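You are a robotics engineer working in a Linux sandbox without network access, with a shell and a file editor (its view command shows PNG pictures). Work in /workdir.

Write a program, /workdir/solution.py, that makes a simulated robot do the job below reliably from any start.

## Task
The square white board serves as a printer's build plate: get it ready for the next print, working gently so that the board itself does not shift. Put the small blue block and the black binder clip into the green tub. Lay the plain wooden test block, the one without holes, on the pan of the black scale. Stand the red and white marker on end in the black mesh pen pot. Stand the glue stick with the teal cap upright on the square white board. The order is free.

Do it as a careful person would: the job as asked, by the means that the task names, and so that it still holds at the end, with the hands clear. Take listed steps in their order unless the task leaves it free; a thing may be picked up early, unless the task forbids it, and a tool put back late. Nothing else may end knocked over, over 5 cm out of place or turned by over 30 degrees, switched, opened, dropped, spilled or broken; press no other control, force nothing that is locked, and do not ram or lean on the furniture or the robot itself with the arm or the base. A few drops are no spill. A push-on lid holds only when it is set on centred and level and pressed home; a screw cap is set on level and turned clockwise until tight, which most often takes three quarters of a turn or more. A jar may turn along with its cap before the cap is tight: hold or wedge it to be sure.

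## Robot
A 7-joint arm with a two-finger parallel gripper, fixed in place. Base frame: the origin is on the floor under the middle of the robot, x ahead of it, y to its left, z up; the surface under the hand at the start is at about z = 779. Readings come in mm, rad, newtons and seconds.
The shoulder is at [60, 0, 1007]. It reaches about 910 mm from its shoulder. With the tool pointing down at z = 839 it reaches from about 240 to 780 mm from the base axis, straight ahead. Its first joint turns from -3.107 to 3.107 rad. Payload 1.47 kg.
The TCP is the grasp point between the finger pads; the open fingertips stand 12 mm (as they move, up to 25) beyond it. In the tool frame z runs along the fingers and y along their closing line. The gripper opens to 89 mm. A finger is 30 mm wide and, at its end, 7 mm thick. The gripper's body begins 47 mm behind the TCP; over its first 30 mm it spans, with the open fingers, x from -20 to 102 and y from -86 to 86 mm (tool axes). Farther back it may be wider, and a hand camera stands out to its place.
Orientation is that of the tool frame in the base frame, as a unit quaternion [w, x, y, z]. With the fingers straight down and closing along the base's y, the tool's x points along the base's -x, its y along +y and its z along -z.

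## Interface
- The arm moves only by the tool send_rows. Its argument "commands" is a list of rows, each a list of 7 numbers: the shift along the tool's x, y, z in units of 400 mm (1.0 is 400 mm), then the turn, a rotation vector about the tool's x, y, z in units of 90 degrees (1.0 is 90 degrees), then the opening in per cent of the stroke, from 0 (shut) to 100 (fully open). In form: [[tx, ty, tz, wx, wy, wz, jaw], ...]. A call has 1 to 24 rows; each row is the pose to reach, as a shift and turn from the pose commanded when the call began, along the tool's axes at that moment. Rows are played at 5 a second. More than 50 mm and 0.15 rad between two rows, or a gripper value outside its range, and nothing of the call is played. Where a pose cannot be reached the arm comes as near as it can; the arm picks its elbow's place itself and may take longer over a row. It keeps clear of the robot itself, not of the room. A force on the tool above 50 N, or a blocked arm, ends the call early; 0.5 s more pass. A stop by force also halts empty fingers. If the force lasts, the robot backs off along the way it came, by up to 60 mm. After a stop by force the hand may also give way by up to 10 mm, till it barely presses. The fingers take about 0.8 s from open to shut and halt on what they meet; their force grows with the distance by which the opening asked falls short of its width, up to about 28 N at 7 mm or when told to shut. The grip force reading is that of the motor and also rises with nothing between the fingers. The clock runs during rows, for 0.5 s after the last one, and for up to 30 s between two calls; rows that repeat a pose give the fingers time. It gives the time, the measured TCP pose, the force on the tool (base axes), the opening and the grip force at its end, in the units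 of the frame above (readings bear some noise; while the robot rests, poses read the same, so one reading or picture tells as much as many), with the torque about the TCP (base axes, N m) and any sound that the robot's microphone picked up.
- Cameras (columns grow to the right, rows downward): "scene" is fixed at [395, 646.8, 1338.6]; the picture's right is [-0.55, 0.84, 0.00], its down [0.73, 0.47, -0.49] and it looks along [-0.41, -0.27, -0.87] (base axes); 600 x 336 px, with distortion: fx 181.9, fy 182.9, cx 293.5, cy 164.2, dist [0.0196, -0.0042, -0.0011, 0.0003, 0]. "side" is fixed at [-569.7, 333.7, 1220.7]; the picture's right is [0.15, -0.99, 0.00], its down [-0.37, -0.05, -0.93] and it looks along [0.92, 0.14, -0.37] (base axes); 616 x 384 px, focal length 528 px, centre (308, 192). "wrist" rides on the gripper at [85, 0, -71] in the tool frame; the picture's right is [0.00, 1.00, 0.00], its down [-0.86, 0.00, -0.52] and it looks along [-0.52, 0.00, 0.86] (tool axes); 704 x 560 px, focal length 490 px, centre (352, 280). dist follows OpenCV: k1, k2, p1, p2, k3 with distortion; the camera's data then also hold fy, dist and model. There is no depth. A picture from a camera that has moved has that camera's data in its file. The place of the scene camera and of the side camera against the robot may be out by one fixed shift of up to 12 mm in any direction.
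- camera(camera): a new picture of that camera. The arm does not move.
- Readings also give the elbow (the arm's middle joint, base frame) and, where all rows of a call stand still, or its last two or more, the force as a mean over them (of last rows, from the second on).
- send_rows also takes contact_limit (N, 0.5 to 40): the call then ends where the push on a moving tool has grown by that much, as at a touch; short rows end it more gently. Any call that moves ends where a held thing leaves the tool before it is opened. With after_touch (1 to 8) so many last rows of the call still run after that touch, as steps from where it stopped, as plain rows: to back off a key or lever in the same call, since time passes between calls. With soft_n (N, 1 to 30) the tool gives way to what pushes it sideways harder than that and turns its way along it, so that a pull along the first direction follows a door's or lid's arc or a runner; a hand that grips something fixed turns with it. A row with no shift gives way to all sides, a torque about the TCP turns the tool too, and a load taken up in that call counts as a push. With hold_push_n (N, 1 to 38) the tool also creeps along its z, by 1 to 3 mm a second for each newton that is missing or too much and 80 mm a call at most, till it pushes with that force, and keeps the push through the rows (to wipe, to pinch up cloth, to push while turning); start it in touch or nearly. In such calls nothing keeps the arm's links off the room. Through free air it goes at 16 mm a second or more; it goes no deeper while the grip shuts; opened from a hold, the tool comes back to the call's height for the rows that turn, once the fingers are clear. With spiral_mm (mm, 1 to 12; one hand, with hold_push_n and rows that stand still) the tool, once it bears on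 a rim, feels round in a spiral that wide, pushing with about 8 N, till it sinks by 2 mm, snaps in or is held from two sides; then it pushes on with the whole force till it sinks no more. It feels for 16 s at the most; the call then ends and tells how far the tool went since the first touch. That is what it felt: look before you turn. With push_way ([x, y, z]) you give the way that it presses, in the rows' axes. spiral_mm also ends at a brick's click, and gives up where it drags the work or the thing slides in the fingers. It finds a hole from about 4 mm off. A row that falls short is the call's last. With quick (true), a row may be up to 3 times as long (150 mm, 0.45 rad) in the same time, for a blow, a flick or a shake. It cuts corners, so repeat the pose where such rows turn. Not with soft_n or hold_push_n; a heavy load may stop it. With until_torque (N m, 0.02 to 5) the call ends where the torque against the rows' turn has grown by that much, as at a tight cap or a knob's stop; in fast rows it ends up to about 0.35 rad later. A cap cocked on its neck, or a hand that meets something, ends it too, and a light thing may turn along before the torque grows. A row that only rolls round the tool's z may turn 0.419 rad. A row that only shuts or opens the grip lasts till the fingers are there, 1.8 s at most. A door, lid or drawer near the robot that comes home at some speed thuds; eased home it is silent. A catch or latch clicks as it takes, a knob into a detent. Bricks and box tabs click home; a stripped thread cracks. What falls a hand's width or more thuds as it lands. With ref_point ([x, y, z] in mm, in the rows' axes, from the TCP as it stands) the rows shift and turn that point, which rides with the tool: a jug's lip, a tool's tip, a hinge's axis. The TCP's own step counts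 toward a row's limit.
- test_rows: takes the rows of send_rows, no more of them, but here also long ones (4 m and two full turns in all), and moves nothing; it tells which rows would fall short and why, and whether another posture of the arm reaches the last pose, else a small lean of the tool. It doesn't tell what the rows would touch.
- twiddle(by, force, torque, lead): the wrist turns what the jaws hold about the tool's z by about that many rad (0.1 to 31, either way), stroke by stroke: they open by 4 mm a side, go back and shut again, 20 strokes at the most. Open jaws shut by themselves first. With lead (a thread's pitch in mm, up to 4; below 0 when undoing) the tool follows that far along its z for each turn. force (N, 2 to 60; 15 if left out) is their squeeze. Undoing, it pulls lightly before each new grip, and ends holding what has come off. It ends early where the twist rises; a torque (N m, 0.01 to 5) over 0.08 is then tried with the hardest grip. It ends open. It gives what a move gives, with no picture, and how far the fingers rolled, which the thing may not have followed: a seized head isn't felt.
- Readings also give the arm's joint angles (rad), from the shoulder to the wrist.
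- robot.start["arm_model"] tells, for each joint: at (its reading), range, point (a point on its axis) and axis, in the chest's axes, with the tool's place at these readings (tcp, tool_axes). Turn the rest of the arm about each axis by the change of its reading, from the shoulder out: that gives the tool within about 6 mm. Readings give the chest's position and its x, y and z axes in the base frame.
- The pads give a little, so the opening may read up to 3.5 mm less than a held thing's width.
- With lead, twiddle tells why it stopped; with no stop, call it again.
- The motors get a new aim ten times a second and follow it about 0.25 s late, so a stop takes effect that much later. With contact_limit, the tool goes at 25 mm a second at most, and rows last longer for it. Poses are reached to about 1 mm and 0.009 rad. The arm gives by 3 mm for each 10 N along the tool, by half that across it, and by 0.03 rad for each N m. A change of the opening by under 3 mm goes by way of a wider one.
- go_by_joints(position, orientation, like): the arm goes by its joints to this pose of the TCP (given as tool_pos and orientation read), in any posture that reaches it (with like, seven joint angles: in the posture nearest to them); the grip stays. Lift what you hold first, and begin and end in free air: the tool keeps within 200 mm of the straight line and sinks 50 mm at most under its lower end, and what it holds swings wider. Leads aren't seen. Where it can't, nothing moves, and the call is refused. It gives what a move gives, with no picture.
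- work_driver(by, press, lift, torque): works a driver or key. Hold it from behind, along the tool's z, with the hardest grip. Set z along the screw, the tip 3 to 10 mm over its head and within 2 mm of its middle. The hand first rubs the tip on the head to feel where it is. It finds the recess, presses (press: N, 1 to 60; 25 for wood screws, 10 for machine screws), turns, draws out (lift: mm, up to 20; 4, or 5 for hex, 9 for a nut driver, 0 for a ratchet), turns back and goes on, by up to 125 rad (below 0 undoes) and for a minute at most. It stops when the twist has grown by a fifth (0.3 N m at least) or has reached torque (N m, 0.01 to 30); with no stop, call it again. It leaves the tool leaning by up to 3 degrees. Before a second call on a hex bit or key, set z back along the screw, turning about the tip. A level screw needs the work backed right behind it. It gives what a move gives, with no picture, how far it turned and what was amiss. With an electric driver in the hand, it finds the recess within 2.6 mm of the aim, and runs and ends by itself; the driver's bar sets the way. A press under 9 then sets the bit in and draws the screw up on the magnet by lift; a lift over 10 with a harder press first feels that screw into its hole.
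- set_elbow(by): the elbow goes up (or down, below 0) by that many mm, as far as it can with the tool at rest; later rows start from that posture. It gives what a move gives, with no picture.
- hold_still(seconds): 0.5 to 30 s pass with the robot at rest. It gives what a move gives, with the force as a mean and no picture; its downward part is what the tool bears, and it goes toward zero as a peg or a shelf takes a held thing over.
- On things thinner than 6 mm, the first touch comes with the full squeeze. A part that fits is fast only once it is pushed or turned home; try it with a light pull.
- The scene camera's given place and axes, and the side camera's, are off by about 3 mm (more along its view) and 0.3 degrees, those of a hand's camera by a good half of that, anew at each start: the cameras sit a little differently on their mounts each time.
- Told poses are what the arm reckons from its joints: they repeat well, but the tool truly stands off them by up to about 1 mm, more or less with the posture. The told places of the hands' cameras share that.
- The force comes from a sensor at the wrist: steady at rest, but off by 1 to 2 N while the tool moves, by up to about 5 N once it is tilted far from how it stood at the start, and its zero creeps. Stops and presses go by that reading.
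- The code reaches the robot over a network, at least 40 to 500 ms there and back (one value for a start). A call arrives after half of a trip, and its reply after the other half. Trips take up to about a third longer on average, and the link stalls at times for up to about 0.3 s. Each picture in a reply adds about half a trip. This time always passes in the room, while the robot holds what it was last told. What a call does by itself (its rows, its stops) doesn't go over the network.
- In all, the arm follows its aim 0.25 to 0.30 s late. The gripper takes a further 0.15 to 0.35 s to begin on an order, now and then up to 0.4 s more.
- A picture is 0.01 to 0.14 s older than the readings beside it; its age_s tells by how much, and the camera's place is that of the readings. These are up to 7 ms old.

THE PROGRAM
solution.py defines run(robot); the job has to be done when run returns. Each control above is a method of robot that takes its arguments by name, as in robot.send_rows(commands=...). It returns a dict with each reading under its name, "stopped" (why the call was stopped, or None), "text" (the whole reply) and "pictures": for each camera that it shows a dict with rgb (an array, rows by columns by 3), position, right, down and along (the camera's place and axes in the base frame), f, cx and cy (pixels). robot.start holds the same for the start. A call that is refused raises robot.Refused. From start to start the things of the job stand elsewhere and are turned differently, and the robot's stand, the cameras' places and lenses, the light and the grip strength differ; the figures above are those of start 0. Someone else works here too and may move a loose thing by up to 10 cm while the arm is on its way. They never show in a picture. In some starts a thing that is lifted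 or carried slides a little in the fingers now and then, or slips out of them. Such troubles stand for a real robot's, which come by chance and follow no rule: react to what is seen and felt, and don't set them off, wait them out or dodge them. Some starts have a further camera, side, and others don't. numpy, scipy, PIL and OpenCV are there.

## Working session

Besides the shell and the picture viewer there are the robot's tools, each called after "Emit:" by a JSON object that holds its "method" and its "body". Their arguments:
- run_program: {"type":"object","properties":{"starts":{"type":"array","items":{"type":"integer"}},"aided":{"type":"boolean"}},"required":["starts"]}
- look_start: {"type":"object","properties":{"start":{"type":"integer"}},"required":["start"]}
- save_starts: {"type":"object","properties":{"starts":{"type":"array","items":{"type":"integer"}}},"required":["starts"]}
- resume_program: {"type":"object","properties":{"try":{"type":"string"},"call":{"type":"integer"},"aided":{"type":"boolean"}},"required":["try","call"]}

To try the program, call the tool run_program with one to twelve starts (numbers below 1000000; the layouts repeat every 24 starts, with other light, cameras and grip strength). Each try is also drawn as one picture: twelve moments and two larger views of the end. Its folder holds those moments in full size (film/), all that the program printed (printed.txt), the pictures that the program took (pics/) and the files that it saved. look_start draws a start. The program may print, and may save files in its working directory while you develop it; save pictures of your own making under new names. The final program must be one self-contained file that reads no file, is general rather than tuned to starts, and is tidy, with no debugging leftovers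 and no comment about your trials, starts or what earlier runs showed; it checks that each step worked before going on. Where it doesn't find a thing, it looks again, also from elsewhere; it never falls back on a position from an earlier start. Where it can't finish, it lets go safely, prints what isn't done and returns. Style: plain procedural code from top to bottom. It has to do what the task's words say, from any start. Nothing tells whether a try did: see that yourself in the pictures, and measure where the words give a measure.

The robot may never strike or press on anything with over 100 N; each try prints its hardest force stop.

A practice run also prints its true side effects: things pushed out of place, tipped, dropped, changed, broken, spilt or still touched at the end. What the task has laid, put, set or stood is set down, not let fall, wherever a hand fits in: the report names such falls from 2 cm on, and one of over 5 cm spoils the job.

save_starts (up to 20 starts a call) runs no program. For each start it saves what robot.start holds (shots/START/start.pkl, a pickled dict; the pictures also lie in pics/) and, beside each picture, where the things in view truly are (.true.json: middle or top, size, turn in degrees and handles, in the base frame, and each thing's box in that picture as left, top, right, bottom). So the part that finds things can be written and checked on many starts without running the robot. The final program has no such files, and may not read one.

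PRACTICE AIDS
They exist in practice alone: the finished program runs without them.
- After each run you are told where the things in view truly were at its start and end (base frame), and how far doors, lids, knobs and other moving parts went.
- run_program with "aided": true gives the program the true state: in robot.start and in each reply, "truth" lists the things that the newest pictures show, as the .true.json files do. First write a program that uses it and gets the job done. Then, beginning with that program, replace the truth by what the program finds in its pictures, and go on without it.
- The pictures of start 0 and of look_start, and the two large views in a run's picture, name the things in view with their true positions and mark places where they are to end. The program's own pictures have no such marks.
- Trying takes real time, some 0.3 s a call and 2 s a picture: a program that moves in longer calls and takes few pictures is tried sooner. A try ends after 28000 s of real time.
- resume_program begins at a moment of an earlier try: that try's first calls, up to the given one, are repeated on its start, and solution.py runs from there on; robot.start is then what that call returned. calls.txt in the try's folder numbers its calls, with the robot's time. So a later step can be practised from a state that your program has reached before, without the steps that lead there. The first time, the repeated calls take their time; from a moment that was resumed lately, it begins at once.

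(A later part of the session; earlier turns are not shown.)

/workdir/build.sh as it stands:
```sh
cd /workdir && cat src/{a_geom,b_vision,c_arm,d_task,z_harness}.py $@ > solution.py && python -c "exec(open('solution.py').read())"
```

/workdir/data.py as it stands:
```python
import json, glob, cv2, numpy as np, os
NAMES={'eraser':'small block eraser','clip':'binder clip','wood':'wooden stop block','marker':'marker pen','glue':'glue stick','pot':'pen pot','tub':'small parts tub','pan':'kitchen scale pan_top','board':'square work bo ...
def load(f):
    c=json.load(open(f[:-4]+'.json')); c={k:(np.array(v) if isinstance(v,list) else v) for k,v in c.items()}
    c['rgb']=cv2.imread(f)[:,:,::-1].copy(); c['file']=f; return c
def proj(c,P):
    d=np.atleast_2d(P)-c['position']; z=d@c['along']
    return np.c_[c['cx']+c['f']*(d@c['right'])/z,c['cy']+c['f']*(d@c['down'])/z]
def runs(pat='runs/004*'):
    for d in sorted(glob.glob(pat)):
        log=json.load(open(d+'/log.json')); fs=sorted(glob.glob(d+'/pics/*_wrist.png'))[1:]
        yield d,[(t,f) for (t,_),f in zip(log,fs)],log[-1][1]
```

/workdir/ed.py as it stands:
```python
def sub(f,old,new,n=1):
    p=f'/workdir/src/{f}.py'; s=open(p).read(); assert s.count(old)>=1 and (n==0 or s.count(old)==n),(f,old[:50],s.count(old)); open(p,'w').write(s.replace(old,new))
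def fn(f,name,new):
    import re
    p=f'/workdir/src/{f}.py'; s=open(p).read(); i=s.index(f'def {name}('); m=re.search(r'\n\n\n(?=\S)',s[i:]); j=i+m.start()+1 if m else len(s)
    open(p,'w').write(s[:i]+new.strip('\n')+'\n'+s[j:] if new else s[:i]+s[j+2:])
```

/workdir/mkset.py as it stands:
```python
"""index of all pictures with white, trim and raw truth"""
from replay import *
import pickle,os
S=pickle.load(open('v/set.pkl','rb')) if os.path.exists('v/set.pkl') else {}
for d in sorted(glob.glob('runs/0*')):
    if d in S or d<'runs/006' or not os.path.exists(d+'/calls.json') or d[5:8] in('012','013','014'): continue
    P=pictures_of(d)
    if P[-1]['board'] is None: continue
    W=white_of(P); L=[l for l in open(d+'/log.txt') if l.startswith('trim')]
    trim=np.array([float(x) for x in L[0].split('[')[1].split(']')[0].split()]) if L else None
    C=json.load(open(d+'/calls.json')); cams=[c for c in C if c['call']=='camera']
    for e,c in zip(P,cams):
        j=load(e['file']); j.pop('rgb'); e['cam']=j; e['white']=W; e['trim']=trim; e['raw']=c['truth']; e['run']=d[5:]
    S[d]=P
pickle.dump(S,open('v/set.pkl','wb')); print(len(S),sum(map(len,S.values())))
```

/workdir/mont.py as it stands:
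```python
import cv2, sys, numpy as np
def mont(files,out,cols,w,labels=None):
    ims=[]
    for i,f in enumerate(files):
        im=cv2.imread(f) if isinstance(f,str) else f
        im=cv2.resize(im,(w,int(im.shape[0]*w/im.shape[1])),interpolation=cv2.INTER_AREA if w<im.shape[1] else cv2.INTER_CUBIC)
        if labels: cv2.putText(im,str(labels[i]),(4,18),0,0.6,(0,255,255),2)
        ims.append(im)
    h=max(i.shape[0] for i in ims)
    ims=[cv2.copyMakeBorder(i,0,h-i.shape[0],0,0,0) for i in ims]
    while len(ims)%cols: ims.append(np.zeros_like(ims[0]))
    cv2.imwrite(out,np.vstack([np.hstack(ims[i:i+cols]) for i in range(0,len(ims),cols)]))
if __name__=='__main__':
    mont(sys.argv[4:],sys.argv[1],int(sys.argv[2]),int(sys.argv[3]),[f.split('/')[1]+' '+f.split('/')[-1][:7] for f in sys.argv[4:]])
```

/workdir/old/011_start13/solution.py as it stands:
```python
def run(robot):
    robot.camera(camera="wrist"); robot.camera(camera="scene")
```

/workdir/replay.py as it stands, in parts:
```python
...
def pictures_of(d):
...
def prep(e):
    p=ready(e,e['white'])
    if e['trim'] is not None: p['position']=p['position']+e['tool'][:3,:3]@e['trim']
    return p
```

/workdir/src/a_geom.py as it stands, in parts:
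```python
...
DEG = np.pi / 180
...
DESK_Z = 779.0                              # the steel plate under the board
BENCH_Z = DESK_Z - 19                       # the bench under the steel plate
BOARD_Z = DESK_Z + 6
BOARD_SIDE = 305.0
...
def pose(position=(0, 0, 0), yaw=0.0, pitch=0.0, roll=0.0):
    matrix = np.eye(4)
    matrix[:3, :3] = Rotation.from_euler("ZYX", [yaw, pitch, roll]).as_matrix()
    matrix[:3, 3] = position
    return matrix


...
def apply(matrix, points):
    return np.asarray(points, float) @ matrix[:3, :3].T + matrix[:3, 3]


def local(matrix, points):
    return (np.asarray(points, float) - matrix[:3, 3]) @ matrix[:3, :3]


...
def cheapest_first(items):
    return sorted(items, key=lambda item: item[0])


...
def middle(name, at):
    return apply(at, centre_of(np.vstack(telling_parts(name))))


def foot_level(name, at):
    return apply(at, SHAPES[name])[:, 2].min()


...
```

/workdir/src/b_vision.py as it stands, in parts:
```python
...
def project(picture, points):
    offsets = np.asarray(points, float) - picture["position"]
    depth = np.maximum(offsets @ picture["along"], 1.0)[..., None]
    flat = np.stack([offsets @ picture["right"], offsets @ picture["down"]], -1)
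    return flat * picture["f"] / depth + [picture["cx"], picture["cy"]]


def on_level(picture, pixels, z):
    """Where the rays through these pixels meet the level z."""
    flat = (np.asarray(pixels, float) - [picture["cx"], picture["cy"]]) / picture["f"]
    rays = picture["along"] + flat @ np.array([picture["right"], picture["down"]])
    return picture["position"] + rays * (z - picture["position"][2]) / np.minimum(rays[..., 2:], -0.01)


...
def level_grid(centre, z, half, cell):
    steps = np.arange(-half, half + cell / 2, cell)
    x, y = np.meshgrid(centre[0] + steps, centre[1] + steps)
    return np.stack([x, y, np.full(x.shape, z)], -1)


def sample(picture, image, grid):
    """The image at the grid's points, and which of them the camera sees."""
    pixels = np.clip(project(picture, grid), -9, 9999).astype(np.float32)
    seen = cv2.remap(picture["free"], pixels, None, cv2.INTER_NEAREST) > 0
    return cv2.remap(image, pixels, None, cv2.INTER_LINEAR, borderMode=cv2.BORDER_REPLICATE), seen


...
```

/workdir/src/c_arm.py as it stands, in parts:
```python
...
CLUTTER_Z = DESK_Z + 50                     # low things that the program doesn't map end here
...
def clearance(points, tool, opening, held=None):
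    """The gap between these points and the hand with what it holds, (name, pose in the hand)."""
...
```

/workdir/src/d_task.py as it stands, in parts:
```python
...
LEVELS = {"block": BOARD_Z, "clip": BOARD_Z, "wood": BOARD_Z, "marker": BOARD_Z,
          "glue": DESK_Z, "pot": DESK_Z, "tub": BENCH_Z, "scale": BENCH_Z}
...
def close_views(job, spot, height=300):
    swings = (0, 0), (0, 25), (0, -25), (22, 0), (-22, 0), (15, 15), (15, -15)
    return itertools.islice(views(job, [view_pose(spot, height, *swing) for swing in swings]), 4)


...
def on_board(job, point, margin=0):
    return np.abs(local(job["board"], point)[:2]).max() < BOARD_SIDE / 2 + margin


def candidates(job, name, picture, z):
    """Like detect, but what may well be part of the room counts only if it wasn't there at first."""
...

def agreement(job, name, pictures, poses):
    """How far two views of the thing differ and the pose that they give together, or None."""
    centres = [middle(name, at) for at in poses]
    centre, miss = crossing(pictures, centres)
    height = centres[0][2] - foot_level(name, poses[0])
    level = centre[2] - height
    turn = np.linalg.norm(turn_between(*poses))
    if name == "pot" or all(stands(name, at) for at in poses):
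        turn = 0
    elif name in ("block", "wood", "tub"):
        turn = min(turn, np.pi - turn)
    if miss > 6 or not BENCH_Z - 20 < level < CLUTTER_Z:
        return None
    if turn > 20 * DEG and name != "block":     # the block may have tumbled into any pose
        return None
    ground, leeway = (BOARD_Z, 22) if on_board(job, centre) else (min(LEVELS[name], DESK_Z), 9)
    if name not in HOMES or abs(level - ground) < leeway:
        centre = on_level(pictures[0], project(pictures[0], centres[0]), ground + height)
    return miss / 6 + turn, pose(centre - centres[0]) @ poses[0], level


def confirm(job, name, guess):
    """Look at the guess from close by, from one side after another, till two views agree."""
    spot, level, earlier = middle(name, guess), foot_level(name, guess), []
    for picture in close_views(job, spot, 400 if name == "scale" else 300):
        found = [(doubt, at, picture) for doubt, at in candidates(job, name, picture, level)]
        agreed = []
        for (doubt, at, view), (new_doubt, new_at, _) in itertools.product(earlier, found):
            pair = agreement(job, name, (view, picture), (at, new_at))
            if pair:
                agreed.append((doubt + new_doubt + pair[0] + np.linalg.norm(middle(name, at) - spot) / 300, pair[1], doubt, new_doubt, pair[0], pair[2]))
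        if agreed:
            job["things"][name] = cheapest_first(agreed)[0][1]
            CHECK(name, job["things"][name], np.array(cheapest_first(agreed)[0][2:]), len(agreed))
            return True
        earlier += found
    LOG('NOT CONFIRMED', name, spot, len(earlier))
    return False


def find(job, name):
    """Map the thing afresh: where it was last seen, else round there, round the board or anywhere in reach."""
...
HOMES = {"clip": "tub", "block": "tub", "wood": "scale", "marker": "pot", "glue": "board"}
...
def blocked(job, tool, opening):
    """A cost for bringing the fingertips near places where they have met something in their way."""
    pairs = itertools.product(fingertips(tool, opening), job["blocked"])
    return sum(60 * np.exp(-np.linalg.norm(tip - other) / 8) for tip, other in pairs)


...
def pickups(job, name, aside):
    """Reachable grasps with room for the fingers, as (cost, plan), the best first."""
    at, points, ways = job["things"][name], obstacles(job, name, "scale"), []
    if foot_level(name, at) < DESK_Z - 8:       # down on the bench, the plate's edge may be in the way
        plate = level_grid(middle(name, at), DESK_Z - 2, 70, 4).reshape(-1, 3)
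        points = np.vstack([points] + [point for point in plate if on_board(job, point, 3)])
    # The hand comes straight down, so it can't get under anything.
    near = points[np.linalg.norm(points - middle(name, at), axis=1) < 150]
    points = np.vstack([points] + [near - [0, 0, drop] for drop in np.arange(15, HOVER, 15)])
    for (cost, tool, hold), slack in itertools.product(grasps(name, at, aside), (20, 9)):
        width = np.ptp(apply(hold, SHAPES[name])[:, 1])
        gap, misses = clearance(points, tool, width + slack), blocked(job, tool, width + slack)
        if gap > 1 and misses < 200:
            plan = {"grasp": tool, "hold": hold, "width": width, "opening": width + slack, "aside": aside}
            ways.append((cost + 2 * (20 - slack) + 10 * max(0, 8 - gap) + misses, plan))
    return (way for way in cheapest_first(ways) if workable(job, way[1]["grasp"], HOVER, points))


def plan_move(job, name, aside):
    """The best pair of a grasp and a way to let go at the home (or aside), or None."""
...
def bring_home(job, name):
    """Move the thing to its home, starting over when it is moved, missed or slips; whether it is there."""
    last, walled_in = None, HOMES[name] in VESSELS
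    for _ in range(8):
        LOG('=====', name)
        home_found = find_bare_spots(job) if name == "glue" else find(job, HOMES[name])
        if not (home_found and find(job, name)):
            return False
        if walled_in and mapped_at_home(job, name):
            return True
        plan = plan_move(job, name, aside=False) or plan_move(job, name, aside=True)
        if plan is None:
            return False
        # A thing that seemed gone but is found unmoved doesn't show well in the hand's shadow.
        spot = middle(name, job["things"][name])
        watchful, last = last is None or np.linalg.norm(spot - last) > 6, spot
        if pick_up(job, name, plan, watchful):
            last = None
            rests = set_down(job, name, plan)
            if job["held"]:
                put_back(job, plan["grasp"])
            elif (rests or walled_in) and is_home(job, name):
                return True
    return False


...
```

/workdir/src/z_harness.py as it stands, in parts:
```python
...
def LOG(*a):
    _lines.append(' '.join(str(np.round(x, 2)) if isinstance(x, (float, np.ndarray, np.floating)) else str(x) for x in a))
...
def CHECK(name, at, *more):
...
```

View /workdir/v/a.jpg

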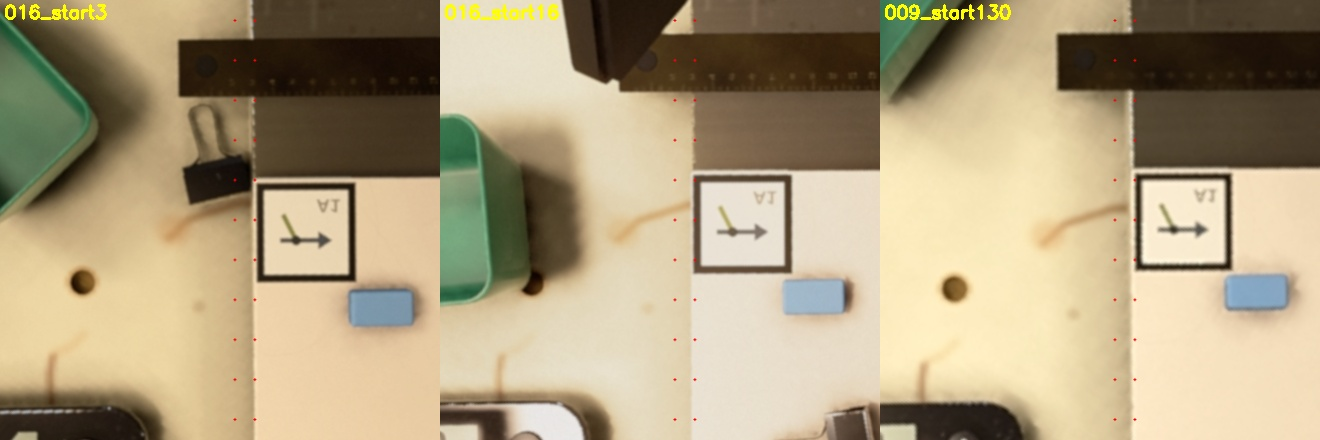

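```bash
cd /workdir && python - <<'EOF'
from ed import *
sub('d_task','''    if foot_level(name, at) < DESK_Z - 8:       # down on the bench, the plate's edge may be in the way
        plate = level_grid(middle(name, at), DESK_Z - 2, 70, 4).reshape(-1, 3)
        points = np.vstack([points] + [point for point in plate if on_board(job, point, 3)])
''','''    if foot_level(name, at) < DESK_Z - 8:
        # It lies down on the bench, where the plate's edge runs flush with the board's, facing the scale.
        across = np.abs(local(job["board"], job["things"].get("scale", at)[:3, 3])).argmax()
        plate = level_grid(middle(name, at), BOARD_Z, 70, 3).reshape(-1, 3)
        points = np.vstack([points, plate[np.abs(local(job["board"], plate)[:, across]) < BOARD_SIDE / 2 + 4]])
''')
sub('d_task','''        gap, misses = clearance(points, tool, width + slack), blocked(job, tool, width + slack)
        if gap > 1 and misses < 200:''','''        gap = clearance(points, tool, width + slack)
        if gap > 1:''')
sub('d_task','+ misses, plan))','+ blocked(job, tool, width + slack), plan))')
sub('d_task','''        plan = plan_move(job, name, aside=False) or plan_move(job, name, aside=True)
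        if plan is None:
            return False
        # A thing that seemed gone but is found unmoved doesn't show well in the hand's shadow.
        spot = middle(name, job["things"][name])
''','''        spot = middle(name, job["things"][name])
        wedged = sum(np.linalg.norm(tip - spot) < 50 for tip in job["blocked"]) >= 8
        plan = None if wedged else plan_move(job, name, aside=False) or plan_move(job, name, aside=True)
        if plan is None:
            return False
        # A thing that seemed gone but is found unmoved doesn't show well in the hand's shadow.
''')
sub('d_task','''    ground, leeway = (BOARD_Z, 22) if on_board(job, centre) else (min(LEVELS[name], DESK_Z), 9)
    if name not in HOMES or abs(level - ground) < leeway:
        centre = on_level(pictures[0], project(pictures[0], centres[0]), ground + height)
    return miss / 6 + turn, pose(centre - centres[0]) @ poses[0], level
''','''    centre = on_level(pictures[0], project(pictures[0], centres[0]), ground_level(job, name, centre, level) + height)
    return miss / 6 + turn, pose(centre - centres[0]) @ poses[0]
''')
sub('d_task','''def agreement(job''','''def ground_level(job, name, point, measured):
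    """The level of the known surface that the thing rests on, else the measured one."""
    if name not in HOMES:
        return LEVELS[name]
    levels, leeway = ([BOARD_Z], 22) if on_board(job, point) else ([DESK_Z, BENCH_Z], 10)
    return next((level for level in levels if abs(measured - level) < leeway), measured)


def agreement(job''')
fn('d_task','confirm','''
def confirm(job, name, guess):
    """Look at the guess from close by, from one side after another, till two views agree."""
    spot, level, earlier = middle(name, guess), foot_level(name, guess), []
    for picture in close_views(job, spot, 400 if name == "scale" else 300):
        found = [(doubt, at, picture) for doubt, at in candidates(job, name, picture, level)]
        agreed = []
        for old, new in itertools.product(earlier, found):
            doubts, poses, pictures = zip(old, new)
            discord, at = agreement(job, name, pictures, poses)
            if at is not None:
                agreed.append((sum(doubts) + discord + np.linalg.norm(middle(name, at) - spot) / 300, at))
        if agreed:
            job["things"][name] = cheapest_first(agreed)[0][1]
            CHECK(name, job["things"][name], cheapest_first(agreed)[0][0], len(agreed))
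            return True
        earlier += found
    LOG('NOT CONFIRMED', name, spot, len(earlier))
    return False
''')
sub('d_task','''    if miss > 6 or not BENCH_Z - 20 < level < CLUTTER_Z:
        return None
    if turn > 20 * DEG and name != "block":     # the block may have tumbled into any pose
        return None
''','''    askew = turn > 20 * DEG and name != "block"     # the block may have tumbled into any pose
    if askew or miss > 6 or not BENCH_Z - 20 < level < CLUTTER_Z:
        return np.inf, None
''')
sub('d_task','"""How far two views of the thing differ and the pose that they give together, or None."""','"""How far two views of the thing differ, and the pose that they give together (None if they clash)."""')
EOF
bash build.sh && echo ok
```

```text
ok
```

Emit:
{"method": "run_program", "body": {"starts": [16,200,201,202,203,204,205,206], "aided": true}}

```text
start 16: the program ran to its end; ended at 2023 s after 1370 calls; force stops 0; side effects: none; picture: runs/017_start16/film.png
truly, at the start (base frame, mm): small block eraser middle [570.0, 240.0, 789.0], turned -90.0 degrees; small parts tub middle [532.0, 442.0, 787.0], turned -94.0 degrees; binder clip middle [643.0, 238.0, 793.0], turned -9.0 degrees; wooden stop block middle [730.0, 210.0, 793.0], turned -90.0 degrees; kitchen scale pan top [748.0, 440.0, 778.0], turned -90.0 degrees; marker pen middle [726.0, 47.0, 794.0], turned -149.0 degrees; pen pot top [443.0, -48.0, 783.0], turned -166.0 degrees; glue stick middle [543.0, -171.0, 827.0], turned -130.0 degrees; square work board middle [662.0, 149.0, 782.0], turned -89.0 degrees; pen pot middle [443.0, -48.0, 828.0], turned -166.0 degrees; thick black cable middle [433.0, -231.0, 753.0]; thick cable connector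 middle [634.0, -224.0, 788.0], turned 27.0 degrees; thin lead connector middle [651.0, -321.0, 784.0], turned 30.0 degrees; thin black lead middle [423.0, -353.0, 727.0]; plastic film roll middle [551.0, -501.0, 790.0]
truly, at the end (base frame, mm): small block eraser middle [534.0, 470.0, 768.0], turned -94.0 degrees; small parts tub middle [532.0, 442.0, 787.0], turned -94.0 degrees; binder clip middle [531.0, 434.0, 772.0], turned 86.0 degrees; wooden stop block middle [751.0, 440.0, 786.0], turned -120.0 degrees; kitchen scale pan top [748.0, 440.0, 778.0], turned -90.0 degrees; marker pen middle [719.0, 57.0, 794.0], turned -150.0 degrees; pen pot top [443.0, -48.0, 783.0], turned -166.0 degrees; glue stick middle [641.0, 205.0, 833.0], turned -90.0 degrees; square work board middle [662.0, 149.0, 782.0], turned -89.0 degrees; sticky note middle [650.0, 148.0, 785.0], turned -84.0 degrees; steel ruler middle [453.0, 179.0, 780.0], turned -90.0 degrees; unsharpened pencil middle [898.0, 145.0, 820.0], turned -171.0 degrees; unsharpened pencil middle [897.0, 79.0, 820.0], turned -171.0 degrees; unsharpened pencil middle [900.0, 113.0, 820.0], turned -171.0 degrees; unsharpened pencil middle [897.0, 176.0, 820.0], turned -171.0 degrees; pen pot middle [443.0, -48.0, 828.0], turned -166.0 degrees
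truly, parts that move: kitchen scale tare button slides from 0 (shut) to 2 (open) mm: -0 at the start, -0 to -0 on the way, -0 at the end; sharpener rotor turns from 0 (shut) to 360 (open) degrees: -0 at the start, -0 to -0 on the way, -0 at the end; bin handle turns from 0 (shut) to 150 (open) degrees: -0 at the start, -0 to -0 on the way, -0 at the end
Not done: the marker is not in the pen pot

start 200: the program ran to its end; ended at 1557 s after 968 calls; force stops 0; side effects: tray pencil was pushed out of place; picture: runs/017_start200/film.png
truly, at the start (base frame, mm): small block eraser middle [198.0, 537.0, 789.0], turned -45.0 degrees; small parts tub middle [14.0, 669.0, 787.0], turned -47.0 degrees; binder clip middle [272.0, 497.0, 793.0], turned -138.0 degrees; wooden stop block middle [332.0, 629.0, 793.0], turned -45.0 degrees; kitchen scale pan top [182.0, 805.0, 778.0], turned -45.0 degrees; marker pen middle [413.0, 492.0, 794.0], turned 32.0 degrees; pen pot top [306.0, 257.0, 783.0], turned -60.0 degrees; glue stick middle [588.0, 532.0, 827.0], turned -121.0 degrees; square work board middle [327.0, 538.0, 782.0], turned -44.0 degrees; pen pot middle [306.0, 257.0, 828.0], turned -60.0 degrees; thick cable connector middle [571.0, 255.0, 788.0], turned 72.0 degrees; thick black cable middle [434.0, 108.0, 753.0]; thin lead connector middle [652.0, 199.0, 784.0], turned 75.0 degrees; sticky note middle [319.0, 529.0, 785.0], turned -39.0 degrees; thin black lead middle [513.0, 14.0, 727.0]
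truly, at the end (base frame, mm): small block eraser middle [-4.0, 690.0, 768.0], turned -47.0 degrees; small parts tub middle [14.0, 669.0, 787.0], turned -47.0 degrees; binder clip middle [16.0, 662.0, 772.0], turned -48.0 degrees; wooden stop block middle [182.0, 806.0, 786.0], turned -76.0 degrees; kitchen scale pan top [182.0, 805.0, 778.0], turned -45.0 degrees; marker pen middle [306.0, 251.0, 850.0], turned 60.0 degrees; pen pot top [306.0, 257.0, 783.0], turned -60.0 degrees; glue stick middle [337.0, 586.0, 833.0], turned -101.0 degrees; square work board middle [327.0, 538.0, 782.0], turned -44.0 degrees; unsharpened pencil middle [506.0, 638.0, 814.0], turned -126.0 degrees; sticky note middle [319.0, 529.0, 785.0], turned -39.0 degrees; unsharpened pencil middle [522.0, 684.0, 820.0], turned -126.0 degrees; unsharpened pencil middle [497.0, 704.0, 820.0], turned -126.0 degrees; unsharpened pencil middle [475.0, 725.0, 820.0], turned -126.0 degrees; unsharpened pencil middle [449.0, 744.0, 820.0], turned -126.0 degrees; sharpened pencil middle [423.0, 762.0, 820.0], turned -126.0 degrees
truly, parts that move: sharpener rotor turns from 0 (shut) to 360 (open) degrees: -0 at the start, -0 to -0 on the way, -0 at the end; kitchen scale tare button slides from 0 (shut) to 2 (open) mm: -0 at the start, -0 to -0 on the way, -0 at the end

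start 201: the program ran to its end; ended at 416 s after 301 calls; force stops 0; side effects: none; picture: runs/017_start201/film.png
truly, at the start (base frame, mm): small block eraser middle [520.0, 240.0, 789.0], turned -90.0 degrees; small parts tub middle [346.0, 443.0, 787.0], turned 102.0 degrees; binder clip middle [582.0, 271.0, 793.0], turned -43.0 degrees; wooden stop block middle [680.0, 210.0, 793.0], turned -90.0 degrees; kitchen scale pan top [698.0, 440.0, 778.0], turned -90.0 degrees; marker pen middle [506.0, 98.0, 794.0], turned -66.0 degrees; pen pot top [509.0, -87.0, 783.0], turned 134.0 degrees; glue stick middle [728.0, -182.0, 827.0], turned 111.0 degrees; square work board middle [612.0, 149.0, 782.0], turned -89.0 degrees; shavings bin middle [410.0, 653.0, 859.0], turned -96.0 degrees; electric pencil sharpener middle [423.0, 641.0, 840.0], turned -96.0 degrees; small barrel plug middle [414.0, 587.0, 781.0], turned -6.0 degrees; steel ruler middle [403.0, 179.0, 780.0], turned -90.0 degrees
truly, at the end (base frame, mm): small block eraser middle [341.0, 472.0, 768.0], turned -78.0 degrees; small parts tub middle [347.0, 444.0, 787.0], turned 102.0 degrees; binder clip middle [348.0, 437.0, 772.0], turned -78.0 degrees; wooden stop block middle [700.0, 439.0, 786.0], turned -105.0 degrees; kitchen scale pan top [698.0, 440.0, 778.0], turned -90.0 degrees; marker pen middle [504.0, -90.0, 850.0], turned 39.0 degrees; pen pot top [509.0, -87.0, 783.0], turned 134.0 degrees; glue stick middle [670.0, 162.0, 833.0], turned 142.0 degrees; square work board middle [612.0, 149.0, 782.0], turned -89.0 degrees; sticky note middle [600.0, 148.0, 785.0], turned -84.0 degrees; unsharpened pencil middle [847.0, 79.0, 820.0], turned -171.0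 degrees; unsharpened pencil middle [850.0, 113.0, 820.0], turned -171.0 degrees; unsharpened pencil middle [848.0, 145.0, 820.0], turned -171.0 degrees; unsharpened pencil middle [847.0, 176.0, 820.0], turned -171.0 degrees; unsharpened pencil middle [842.0, 207.0, 820.0], turned -171.0 degrees; pen pot middle [509.0, -87.0, 828.0], turned 134.0 degrees
truly, parts that move: kitchen scale tare button slides from 0 (shut) to 2 (open) mm: -0 at the start, -0 to -0 on the way, -0 at the end

start 202: the program ran to its end; ended at 443 s after 319 calls; force stops 0; side effects: none; picture: runs/017_start202/film.png
truly, at the start (base frame, mm): small block eraser middle [520.0, 240.0, 789.0], turned -90.0 degrees; small parts tub middle [358.0, 426.0, 787.0], turned -143.0 degrees; binder clip middle [505.0, 32.0, 793.0], turned 149.0 degrees; wooden stop block middle [680.0, 210.0, 793.0], turned -90.0 degrees; kitchen scale pan top [698.0, 440.0, 778.0], turned -90.0 degrees; marker pen middle [629.0, 58.0, 794.0], turned 36.0 degrees; pen pot top [370.0, -60.0, 783.0], turned 59.0 degrees; glue stick middle [840.0, -135.0, 827.0], turned -179.0 degrees; square work board middle [612.0, 149.0, 782.0], turned -89.0 degrees; steel ruler middle [403.0, 179.0, 780.0], turned -90.0 degrees; pen pot middle [370.0, -60.0, 828.0], turned 59.0 degrees; sticky note middle [600.0, 148.0, 785.0], turned -84.0 degrees
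truly, at the end (base frame, mm): small block eraser middle [381.0, 444.0, 768.0], turned 37.0 degrees; small parts tub middle [358.0, 426.0, 787.0], turned -143.0 degrees; binder clip middle [348.0, 427.0, 772.0], turned -142.0 degrees; wooden stop block middle [699.0, 439.0, 786.0], turned -105.0 degrees; kitchen scale pan top [698.0, 440.0, 778.0], turned -90.0 degrees; marker pen middle [368.0, -50.0, 850.0], turned -96.0 degrees; pen pot top [370.0, -60.0, 783.0], turned 59.0 degrees; glue stick middle [607.0, 205.0, 833.0], turned -148.0 degrees; square work board middle [612.0, 149.0, 782.0], turned -89.0 degrees; sticky note middle [600.0, 148.0, 785.0], turned -84.0 degrees; unsharpened pencil middle [848.0, 145.0, 820.0], turned -171.0 degrees; unsharpened pencil middle [847.0, 79.0, 820.0], turned -171.0 degrees; unsharpened pencil middle [850.0, 113.0, 820.0], turned -171.0 degrees; unsharpened pencil middle [847.0, 176.0, 820.0], turned -171.0 degrees; unsharpened pencil middle [842.0, 207.0, 820.0], turned -171.0 degrees; sharpened pencil middle [837.0, 239.0, 820.0], turned -171.0 degrees
truly, parts that move: sharpener rotor turns from 0 (shut) to 360 (open) degrees: -0 at the start, -0 to -0 on the way, -0 at the end; kitchen scale tare button slides from 0 (shut) to 2 (open) mm: -0 at the start, -0 to -0 on the way, -0 at the end; bin handle turns from 0 (shut) to 150 (open) degrees: -0 at the start, -0 to -0 on the way, -0 at the end; clamp lever turns from -3 (shut) to 75 (open) degrees: -3 at the start, -3 to -3 on the way, -3 at the end

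start 203: the program ran to its end; ended at 446 s after 309 calls; force stops 0; side effects: none; picture: runs/017_start203/film.png
truly, at the start (base frame, mm): small block eraser middle [198.0, 537.0, 789.0], turned -45.0 degrees; small parts tub middle [24.0, 640.0, 787.0], turned -141.0 degrees; binder clip middle [239.0, 586.0, 793.0], turned 0.0 degrees; wooden stop block middle [332.0, 629.0, 793.0], turned -45.0 degrees; kitchen scale pan top [182.0, 805.0, 778.0], turned -45.0 degrees; marker pen middle [366.0, 441.0, 794.0], turned 72.0 degrees; pen pot top [569.0, 395.0, 783.0], turned -32.0 degrees; glue stick middle [655.0, 477.0, 827.0], turned 140.0 degrees; square work board middle [327.0, 538.0, 782.0], turned -44.0 degrees; steel ruler middle [158.0, 412.0, 780.0], turned -44.0 degrees; sticky note middle [319.0, 529.0, 785.0], turned -39.0 degrees; kitchen scale tare button middle [148.0, 692.0, 779.0], slid to -0.0 (shut 0.0, open 2.0); pen pot middle [569.0, 395.0, 828.0], turned -32.0 degrees
truly, at the end (base frame, mm): small block eraser middle [4.0, 621.0, 768.0], turned -141.0 degrees; small parts tub middle [25.0, 640.0, 787.0], turned -141.0 degrees; binder clip middle [31.0, 643.0, 772.0], turned 39.0 degrees; wooden stop block middle [184.0, 803.0, 786.0], turned -75.0 degrees; kitchen scale pan top [182.0, 805.0, 778.0], turned -45.0 degrees; marker pen middle [565.0, 391.0, 850.0], turned 60.0 degrees; pen pot top [569.0, 396.0, 783.0], turned -32.0 degrees; glue stick middle [274.0, 561.0, 833.0], turned 171.0 degrees; square work board middle [327.0, 538.0, 782.0], turned -44.0 degrees; sticky note middle [319.0, 529.0, 785.0], turned -39.0 degrees; unsharpened pencil middle [543.0, 655.0, 820.0], turned -126.0 degrees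; unsharpened pencil middle [496.0, 702.0, 820.0], turned -126.0 degrees; unsharpened pencil middle [521.0, 682.0, 820.0], turned -126.0 degrees; unsharpened pencil middle [474.0, 724.0, 820.0], turned -126.0 degrees; pen pot middle [569.0, 396.0, 828.0], turned -32.0 degrees; unsharpened pencil middle [449.0, 742.0, 820.0], turned -126.0 degrees
truly, parts that move: kitchen scale tare button slides from 0 (shut) to 2 (open) mm: -0 at the start, -0 to -0 on the way, -0 at the end

start 204: the program ran to its end; ended at 586 s after 344 calls; force stops 0; side effects: none; picture: runs/017_start204/film.png
truly, at the start (base frame, mm): small block eraser middle [470.0, 290.0, 789.0], turned -90.0 degrees; small parts tub middle [369.0, 497.0, 787.0], turned -160.0 degrees; binder clip middle [439.0, 206.0, 793.0], turned 129.0 degrees; wooden stop block middle [630.0, 260.0, 793.0], turned -90.0 degrees; kitchen scale pan top [648.0, 490.0, 778.0], turned -90.0 degrees; marker pen middle [508.0, 100.0, 794.0], turned 34.0 degrees; pen pot top [316.0, -71.0, 783.0], turned 139.0 degrees; glue stick middle [671.0, -87.0, 827.0], turned 78.0 degrees; square work board middle [562.0, 199.0, 782.0], turned -89.0 degrees; steel ruler middle [353.0, 229.0, 780.0], turned -90.0 degrees; kitchen scale tare button middle [544.0, 435.0, 779.0], slid to -0.0 (shut 0.0, open 2.0); sticky note middle [550.0, 198.0, 785.0], turned -84.0 degrees; small barrel plug middle [364.0, 637.0, 781.0], turned -6.0 degrees; electric pencil sharpener middle [373.0, 691.0, 840.0], turned -96.0 degrees; shavings bin middle [360.0, 703.0, 859.0], turned -96.0 degrees; kitchen scale middle [630.0, 490.0, 769.0], turned -90.0 degrees
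truly, at the end (base frame, mm): small block eraser middle [397.0, 506.0, 768.0], turned 20.0 degrees; small parts tub middle [369.0, 497.0, 787.0], turned -160.0 degrees; binder clip middle [364.0, 493.0, 772.0], turned 19.0 degrees; wooden stop block middle [649.0, 491.0, 786.0], turned -105.0 degrees; kitchen scale pan top [648.0, 490.0, 778.0], turned -90.0 degrees; marker pen middle [313.0, -77.0, 850.0], turned 79.0 degrees; pen pot top [316.0, -71.0, 783.0], turned 139.0 degrees; glue stick middle [588.0, 151.0, 833.0], turned 102.0 degrees; square work board middle [562.0, 199.0, 782.0], turned -89.0 degrees; sticky note middle [550.0, 198.0, 785.0], turned -84.0 degrees; unsharpened pencil middle [797.0, 129.0, 820.0], turned -171.0 degrees; unsharpened pencil middle [800.0, 163.0, 820.0], turned -171.0 degrees; unsharpened pencil middle [798.0, 195.0, 820.0], turned -171.0 degrees; unsharpened pencil middle [797.0, 226.0, 820.0], turned -171.0 degrees; thick cable connector middle [534.0, -174.0, 788.0], turned 27.0 degrees; unsharpened pencil middle [792.0, 257.0, 820.0], turned -171.0 degrees
truly, parts that move: kitchen scale tare button slides from 0 (shut) to 2 (open) mm: -0 at the start, -0 to -0 on the way, -0 at the end

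start 205: the program ran to its end; ended at 513 s after 325 calls; force stops 0; side effects: none; picture: runs/017_start205/film.png
truly, at the start (base frame, mm): small block eraser middle [268.0, 538.0, 789.0], turned -45.0 degrees; small parts tub middle [8.0, 598.0, 787.0], turned 0.0 degrees; binder clip middle [378.0, 395.0, 793.0], turned 64.0 degrees; wooden stop block middle [403.0, 629.0, 793.0], turned -45.0 degrees; kitchen scale pan top [253.0, 805.0, 778.0], turned -45.0 degrees; marker pen middle [504.0, 496.0, 794.0], turned -144.0 degrees; pen pot top [373.0, 211.0, 783.0], turned -51.0 degrees; glue stick middle [468.0, 156.0, 827.0], turned 63.0 degrees; square work board middle [398.0, 538.0, 782.0], turned -44.0 degrees; pen pot middle [373.0, 211.0, 828.0], turned -51.0 degrees; steel ruler middle [229.0, 412.0, 780.0], turned -44.0 degrees; thick black cable middle [505.0, 108.0, 753.0]
truly, at the end (base frame, mm): small block eraser middle [-20.0, 599.0, 768.0], turned 0.0 degrees; small parts tub middle [8.0, 599.0, 787.0], turned 0.0 degrees; binder clip middle [15.0, 599.0, 772.0], turned 179.0 degrees; wooden stop block middle [255.0, 805.0, 786.0], turned -105.0 degrees; kitchen scale pan top [253.0, 805.0, 778.0], turned -45.0 degrees; marker pen middle [369.0, 219.0, 850.0], turned -49.0 degrees; pen pot top [373.0, 211.0, 783.0], turned -51.0 degrees; glue stick middle [407.0, 587.0, 833.0], turned 103.0 degrees; square work board middle [398.0, 538.0, 782.0], turned -44.0 degrees; sticky note middle [390.0, 529.0, 785.0], turned -39.0 degrees; unsharpened pencil middle [614.0, 655.0, 820.0], turned -126.0 degrees; unsharpened pencil middle [591.0, 682.0, 820.0], turned -126.0 degrees; unsharpened pencil middle [567.0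, 702.0, 820.0], turned -126.0 degrees; unsharpened pencil middle [545.0, 724.0, 820.0], turned -126.0 degrees; unsharpened pencil middle [519.0, 742.0, 820.0], turned -126.0 degrees; sharpened pencil middle [493.0, 761.0, 820.0], turned -126.0 degrees
truly, parts that move: kitchen scale tare button slides from 0 (shut) to 2 (open) mm: -0 at the start, -0 to -0 on the way, -0 at the end

start 206: the program ran to its end; ended at 387 s after 296 calls; force stops 0; side effects: none; picture: runs/017_start206/film.png
truly, at the start (base frame, mm): small block eraser middle [233.0, 573.0, 789.0], turned -45.0 degrees; small parts tub middle [-2.0, 581.0, 787.0], turned -118.0 degrees; binder clip middle [387.0, 432.0, 793.0], turned 175.0 degrees; wooden stop block middle [367.0, 665.0, 793.0], turned -45.0 degrees; kitchen scale pan top [217.0, 840.0, 778.0], turned -45.0 degrees; marker pen middle [476.0, 560.0, 794.0], turned 14.0 degrees; pen pot top [529.0, 392.0, 783.0], turned -144.0 degrees; glue stick middle [644.0, 398.0, 827.0], turned 120.0 degrees; square work board middle [362.0, 573.0, 782.0], turned -44.0 degrees; steel ruler middle [194.0, 447.0, 780.0], turned -44.0 degrees; sticky note middle [355.0, 564.0, 785.0], turned -39.0 degrees; pen pot middle [529.0, 392.0, 828.0], turned -144.0 degrees
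truly, at the end (base frame, mm): small block eraser middle [-19.0, 555.0, 768.0], turned -119.0 degrees; small parts tub middle [-2.0, 582.0, 787.0], turned -118.0 degrees; binder clip middle [-2.0, 588.0, 772.0], turned 61.0 degrees; wooden stop block middle [218.0, 838.0, 786.0], turned -105.0 degrees; kitchen scale pan top [217.0, 840.0, 778.0], turned -45.0 degrees; marker pen middle [526.0, 387.0, 850.0], turned 100.0 degrees; pen pot top [529.0, 392.0, 783.0], turned -144.0 degrees; glue stick middle [413.0, 579.0, 833.0], turned 144.0 degrees; square work board middle [362.0, 573.0, 782.0], turned -44.0 degrees; pen pot middle [529.0, 392.0, 828.0], turned -144.0 degrees; sticky note middle [355.0, 564.0, 785.0], turned -39.0 degrees; unsharpened pencil middle [578.0, 690.0, 820.0], turned -126.0 degrees; unsharpened pencil middle [556.0, 717.0, 820.0], turned -126.0 degrees; unsharpened pencil middle [532.0, 737.0, 820.0], turned -126.0 degrees; unsharpened pencil middle [509.0, 759.0, 820.0], turned -126.0 degrees; unsharpened pencil middle [484.0, 778.0, 820.0], turned -126.0 degrees
truly, parts that move: kitchen scale tare button slides from 0 (shut) to 2 (open) mm: -0 at the start, -0 to -0 on the way, -0 at the end
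```

```bash
cd /workdir && python judge.py runs/017 420; awk '/===== marker/{n++} n==1' runs/017_start16/log.txt | grep -v "test" | cut -c1-165 | sed -n '10,42p'
```

```text
017_start16 FAIL ['marker'] 2022.8 319 pics ['trim [-0.84  0.78 -0.5 ] 0.82 0.03'] err 1.5 
    NOT CARRIED marker x32
017_start200 ok 1556.3 237 pics ['trim [-0.08 -0.78 -0.05] 0.85 0.06'] err 2.0 
    NOT CARRIED marker x3 | GONE marker 0.04 | NOT CARRIED marker x12 | BLOCKED marker | found marker [450. 527. 794.] BIGERR [-1.2, 2.3, 6.0] -0 0.45 8
017_start201 ok 415.5 83 pics ['trim [-1.73  0.73 -1.04] 0.84 0.05'] err 1.3 
017_start202 ok 442.5 85 pics ['trim [-2.23  0.05 -1.35] 0.74 0.05'] err 1.1 
    found clip [512.  39. 793.] BIGERR [-0.3, -6.3, 0.0] 1 0.74 1
017_start203 ok 445.7 85 pics ['trim [-1.04 -1.35 -0.63] 0.82 0.08'] err 0.9 
017_start204 ok 584.7 95 pics ['trim [-1.86 -0.63 -1.13] 0.7 0.06'] err 1.4 
    GONE block 0.01
017_start205 ok 512.9 88 pics ['trim [-0.99  0.99 -0.59] 0.89 0.07'] err 0.9 
    GONE clip -0.03
017_start206 ok 387.2 82 pics ['trim [-0.48 -0.56 -0.29] 0.74 0.04'] err 1.3 
  #192 camera pic49
  #194 send_rows 6 t295.2 [706.8, -43.5, 995.0] o88.9 F[-1.1, 0.0, 0.7] q[-0.4, 0.4, 0.2, 1.7, 0.7, 0.8, -0.8]  
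  #195 camera pic50
found marker [725.  46. 794.] err [-0.5, -0.8, 0.0] -0 0.46 4
marker cost 33.7 lean/roll [3. 0.] 37.85
  #197 send_rows 9 t299.1 [767.1, 70.9, 873.6] o37.6 F[0.5, -0.1, 0.3] q[0.1, 1.0, -0.0, 0.8, 0.0, 1.3, -0.4]  
  #198 camera pic51
still marker 0.67
  #199 send_rows 22 t304.1 [767.1, 70.7, 808.7] o37.6 F[0.0, -0.1, 1.4] q[0.1, 1.0, -0.0, 1.0, 0.0, 1.1, -0.5] stopped in row 12: the force on the tool changed by as
touch -3.25
  #200 send_rows 1 t305.0 [767.0, 70.8, 810.8] o37.6 F[0.3, 0.0, 0.4] q[0.1, 1.0, -0.0, 1.0, 0.0, 1.1, -0.5]  
  #201 camera pic52
still marker 0.78
  #202 send_rows 2 t307.0 [767.2, 70.7, 811.0] o16.5 F[0.6, 0.1, 0.5] q[0.1, 1.0, -0.0, 0.9, 0.0, 1.1, -0.5]  
  #203 send_rows 4 t308.5 [767.6, 71.2, 872.9] o16.5 F[0.2, 0.0, -0.1] q[0.1, 1.0, -0.0, 0.8, 0.0, 1.3, -0.4]  
      true marker [726, 47, 856, -150, 0]
  #205 send_rows 24 t314.4 [637.6, 124.0, 955.7] o16.5 F[-2.1, 0.0, 0.7] q[-0.8, 0.8, 0.8, 1.8, 1.2, 1.3, -2.3]  
      true marker [638, 140, 909, -136, 88]
  #207 send_rows 2 t315.7 [638.2, 127.8, 954.7] o16.5 F[-2.3, -0.1, 0.5] q[-0.8, 0.8, 0.8, 1.8, 1.2, 1.3, -2.4]  
      true marker [641, 145, 908, 21, 90]
  #208 camera pic53
      true marker [641, 145, 908, 19, 90]
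strip [0.11 0.12 0.12 0.16 0.15 0.15 0.15 0.09 0.1 ] 19.0
NOT CARRIED marker
      true marker [641, 145, 908, 15, 90]
  #210 send_rows 24 t321.9 [766.3, 71.5, 865.9] o16.5 F[0.4, 0.0, -0.1] q[0.1, 1.0, -0.0, 0.9, 0.1, 1.3, -0.5]  
      true marker [725, 48, 849, -149, 1]
  #212 send_rows 1 t323.1 [766.3, 70.8, 873.5] o16.5 F[0.4, 0.1, 0.0] q[0.1, 1.0, -0.0, 0.8, 0.1, 1.3, -0.5]  
      true marker [725, 47, 857, -150, 1]
  #213 send_rows 23 t327.5 [767.2, 70.6, 811.0] o16.5 F[0.3, 0.1, 0.9] q[0.1, 1.0, -0.0, 0.9, 0.1, 1.1, -0.5] stopped in row 11: the force on the tool changed by as 
      true marker [725, 47, 794, -150, 1]
  #214 send_rows 2 t329.1 [767.2, 70.7, 811.1] o26.4 F[0.4, 0.1, 0.3] q[0.1, 1.0, -0.0, 0.9, 0.0, 1.1, -0.5]  
  #215 send_rows 4 t330.6 [766.1, 70.5, 873.0] o26.4 F[0.4, -0.2, 0.2] q[0.1, 1.0, -0.0, 0.8, 0.0, 1.3, -0.5]  
```

```bash
cd /workdir && python mkset.py && cat > t_hold.py <<'EOF'
from replay import *
import re,pickle
def holds():
    out=[]
    for d in sorted(glob.glob('runs/01[2-9]*')+glob.glob('runs/02*')):
        if not __import__('os').path.exists(d+'/log.txt'): continue
        L=open(d+'/log.txt').read()
        ms=re.findall(r'camera pic(\d+)\n(?:      true.*\n)*strip \[(.*?)\] ([\d.]+)',L)
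        w=re.search(r'white \[(.*?)\]',L)
        if not ms or not w: continue
        P=pictures_of(d); C=[c for c in json.load(open(d+'/calls.json')) if c['call']=='camera']
        for k,s,pads in ms:
            e=P[int(k)-1]; e.update(run=d[5:],white=np.array(w[1].split(),float),trim=None,strip=np.array(s.split(),float),pads=float(pads),raw=C[int(k)-1]['truth'].get('marker')); out.append(e)
    return out
if __name__=='__main__':
    from mont import mont
    H=holds(); ims=[];lab=[]; seen=set()
    for e in H:
        key=(e['run'],e['pads']>60,round(np.diff(e['raw']['foot_top_z'])[0]/8) if e['raw'] else 0)
        if key in seen: continue
        seen.add(key); ims.append(cv2.imread(e['file'])[:,120:584]); lab.append(f"{e['run'][1:3]}.{e['run'][9:]} {e['k']} {e['strip'].min():.2f}-{e['strip'].max():.2f} {e['raw'] and e['raw']['tilt']}")
    mont(ims[:28],'v/a.jpg',7,200,lab[:28]); print(len(H),len(ims))
EOF
python t_hold.py
```

```text
60 8701
98 19
```

View /workdir/v/a.jpg

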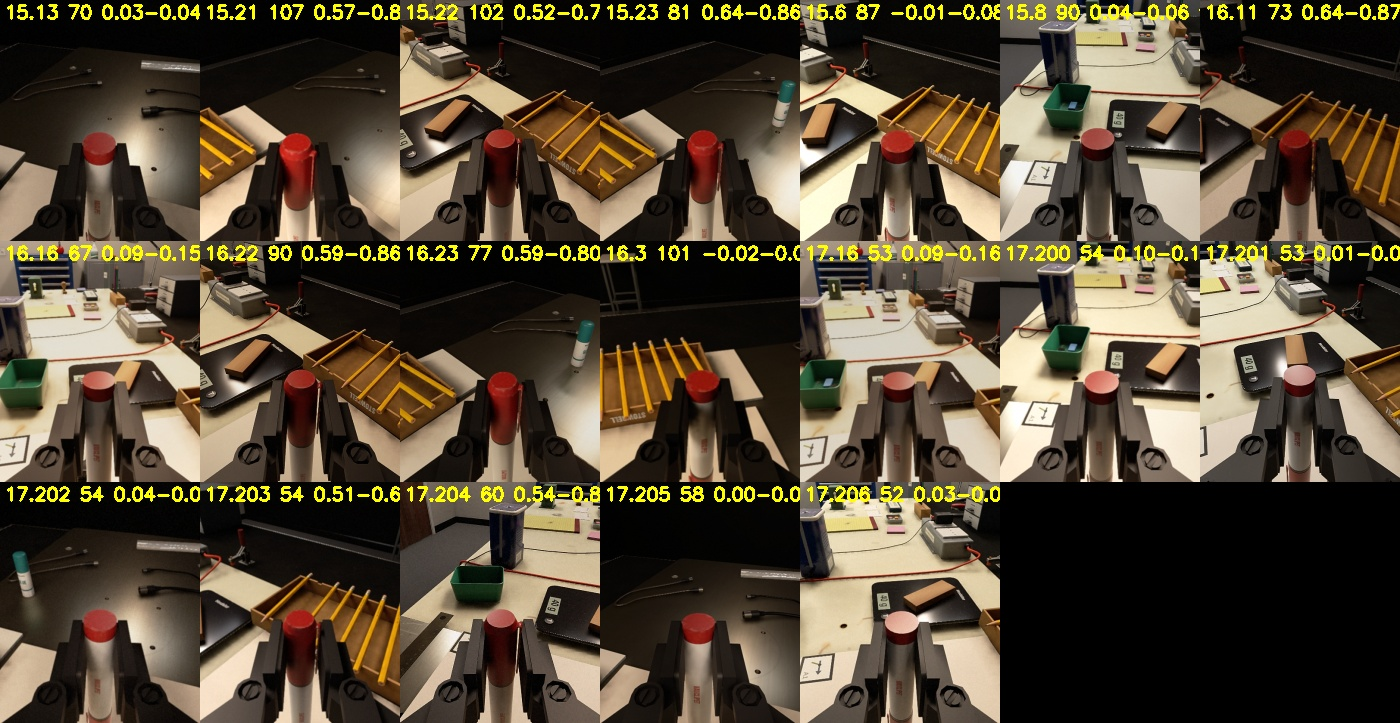

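```bash
cd /workdir && n=$(grep -n "BLOCKED" runs/017_start200/log.txt | head -1 | cut -d: -f1); sed -n "$((n-9)),$((n+1))p" runs/017_start200/log.txt | cut -c1-150; cat > t.py <<'EOF'
from replay import *
from mont import mont
import pickle
S=pickle.load(open('v/set.pkl','rb')); ims=[];lab=[]
for d in ('017_start200','017_start16','009_start130','010_start13','008_start5','015_start23'):
    P=S['runs/'+d]; B=P[4]['board']; g=apply(B,level_grid((0,0),35,210,2.5)); pics=[prep(e) for e in P[:9]]
    V=[sample(p,np.float32((p['blue']<-0.9)&(p['red']<0.45)&(p['light']>3.8)),g) for p in pics]
    votes=sum(v*s for v,s in V); n=sum(s*1 for v,s in V); m=votes>0.5*n
    k=np.argmax([s.sum() for v,s in V]); im=sample(pics[k],pics[k]['rgb'],g)[0][...,::-1].copy(); im[m]=(255,0,255)
    q=local(B,g[m]); ims.append(im); lab.append(f"{d[4:]} {m.sum()} {q[:,1].min() if m.any() else 0:.0f}")
mont(ims,'v/a.jpg',3,400,lab)
EOF
python t.py
```

```text
marker cost 60.45 lean/roll [3. 0.] 37.85
  #860 send_rows 12 t1415.0 [490.1, 557.5, 874.0] o37.4 F[-0.7, 1.1, 0.6] q[0.9, 0.9, 0.1, 0.9, -0.1, 1.2, 0.5]  
  #861 camera pic206
still marker 0.84
  #862 send_rows 22 t1417.7 [489.7, 557.3, 846.0] o37.4 F[-0.4, 0.6, 0.5] q[0.9, 0.9, 0.1, 1.0, -0.1, 1.2, 0.5] stopped in row 2: the force on the too
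      true marker [448, 531, 794, 25, 14]
touch 34.05
  #863 send_rows 1 t1418.6 [489.6, 556.5, 848.4] o37.4 F[-0.4, 0.5, 0.5] q[0.9, 0.9, 0.1, 1.0, -0.1, 1.2, 0.5]  
      true marker [451, 525, 793, 25, 54]
BLOCKED marker
  #864 send_rows 2 t1420.0 [489.9, 557.8, 874.4] o37.4 F[-0.1, 0.6, 0.8] q[0.9, 0.9, 0.1, 0.9, -0.1, 1.2, 0.5]  
```

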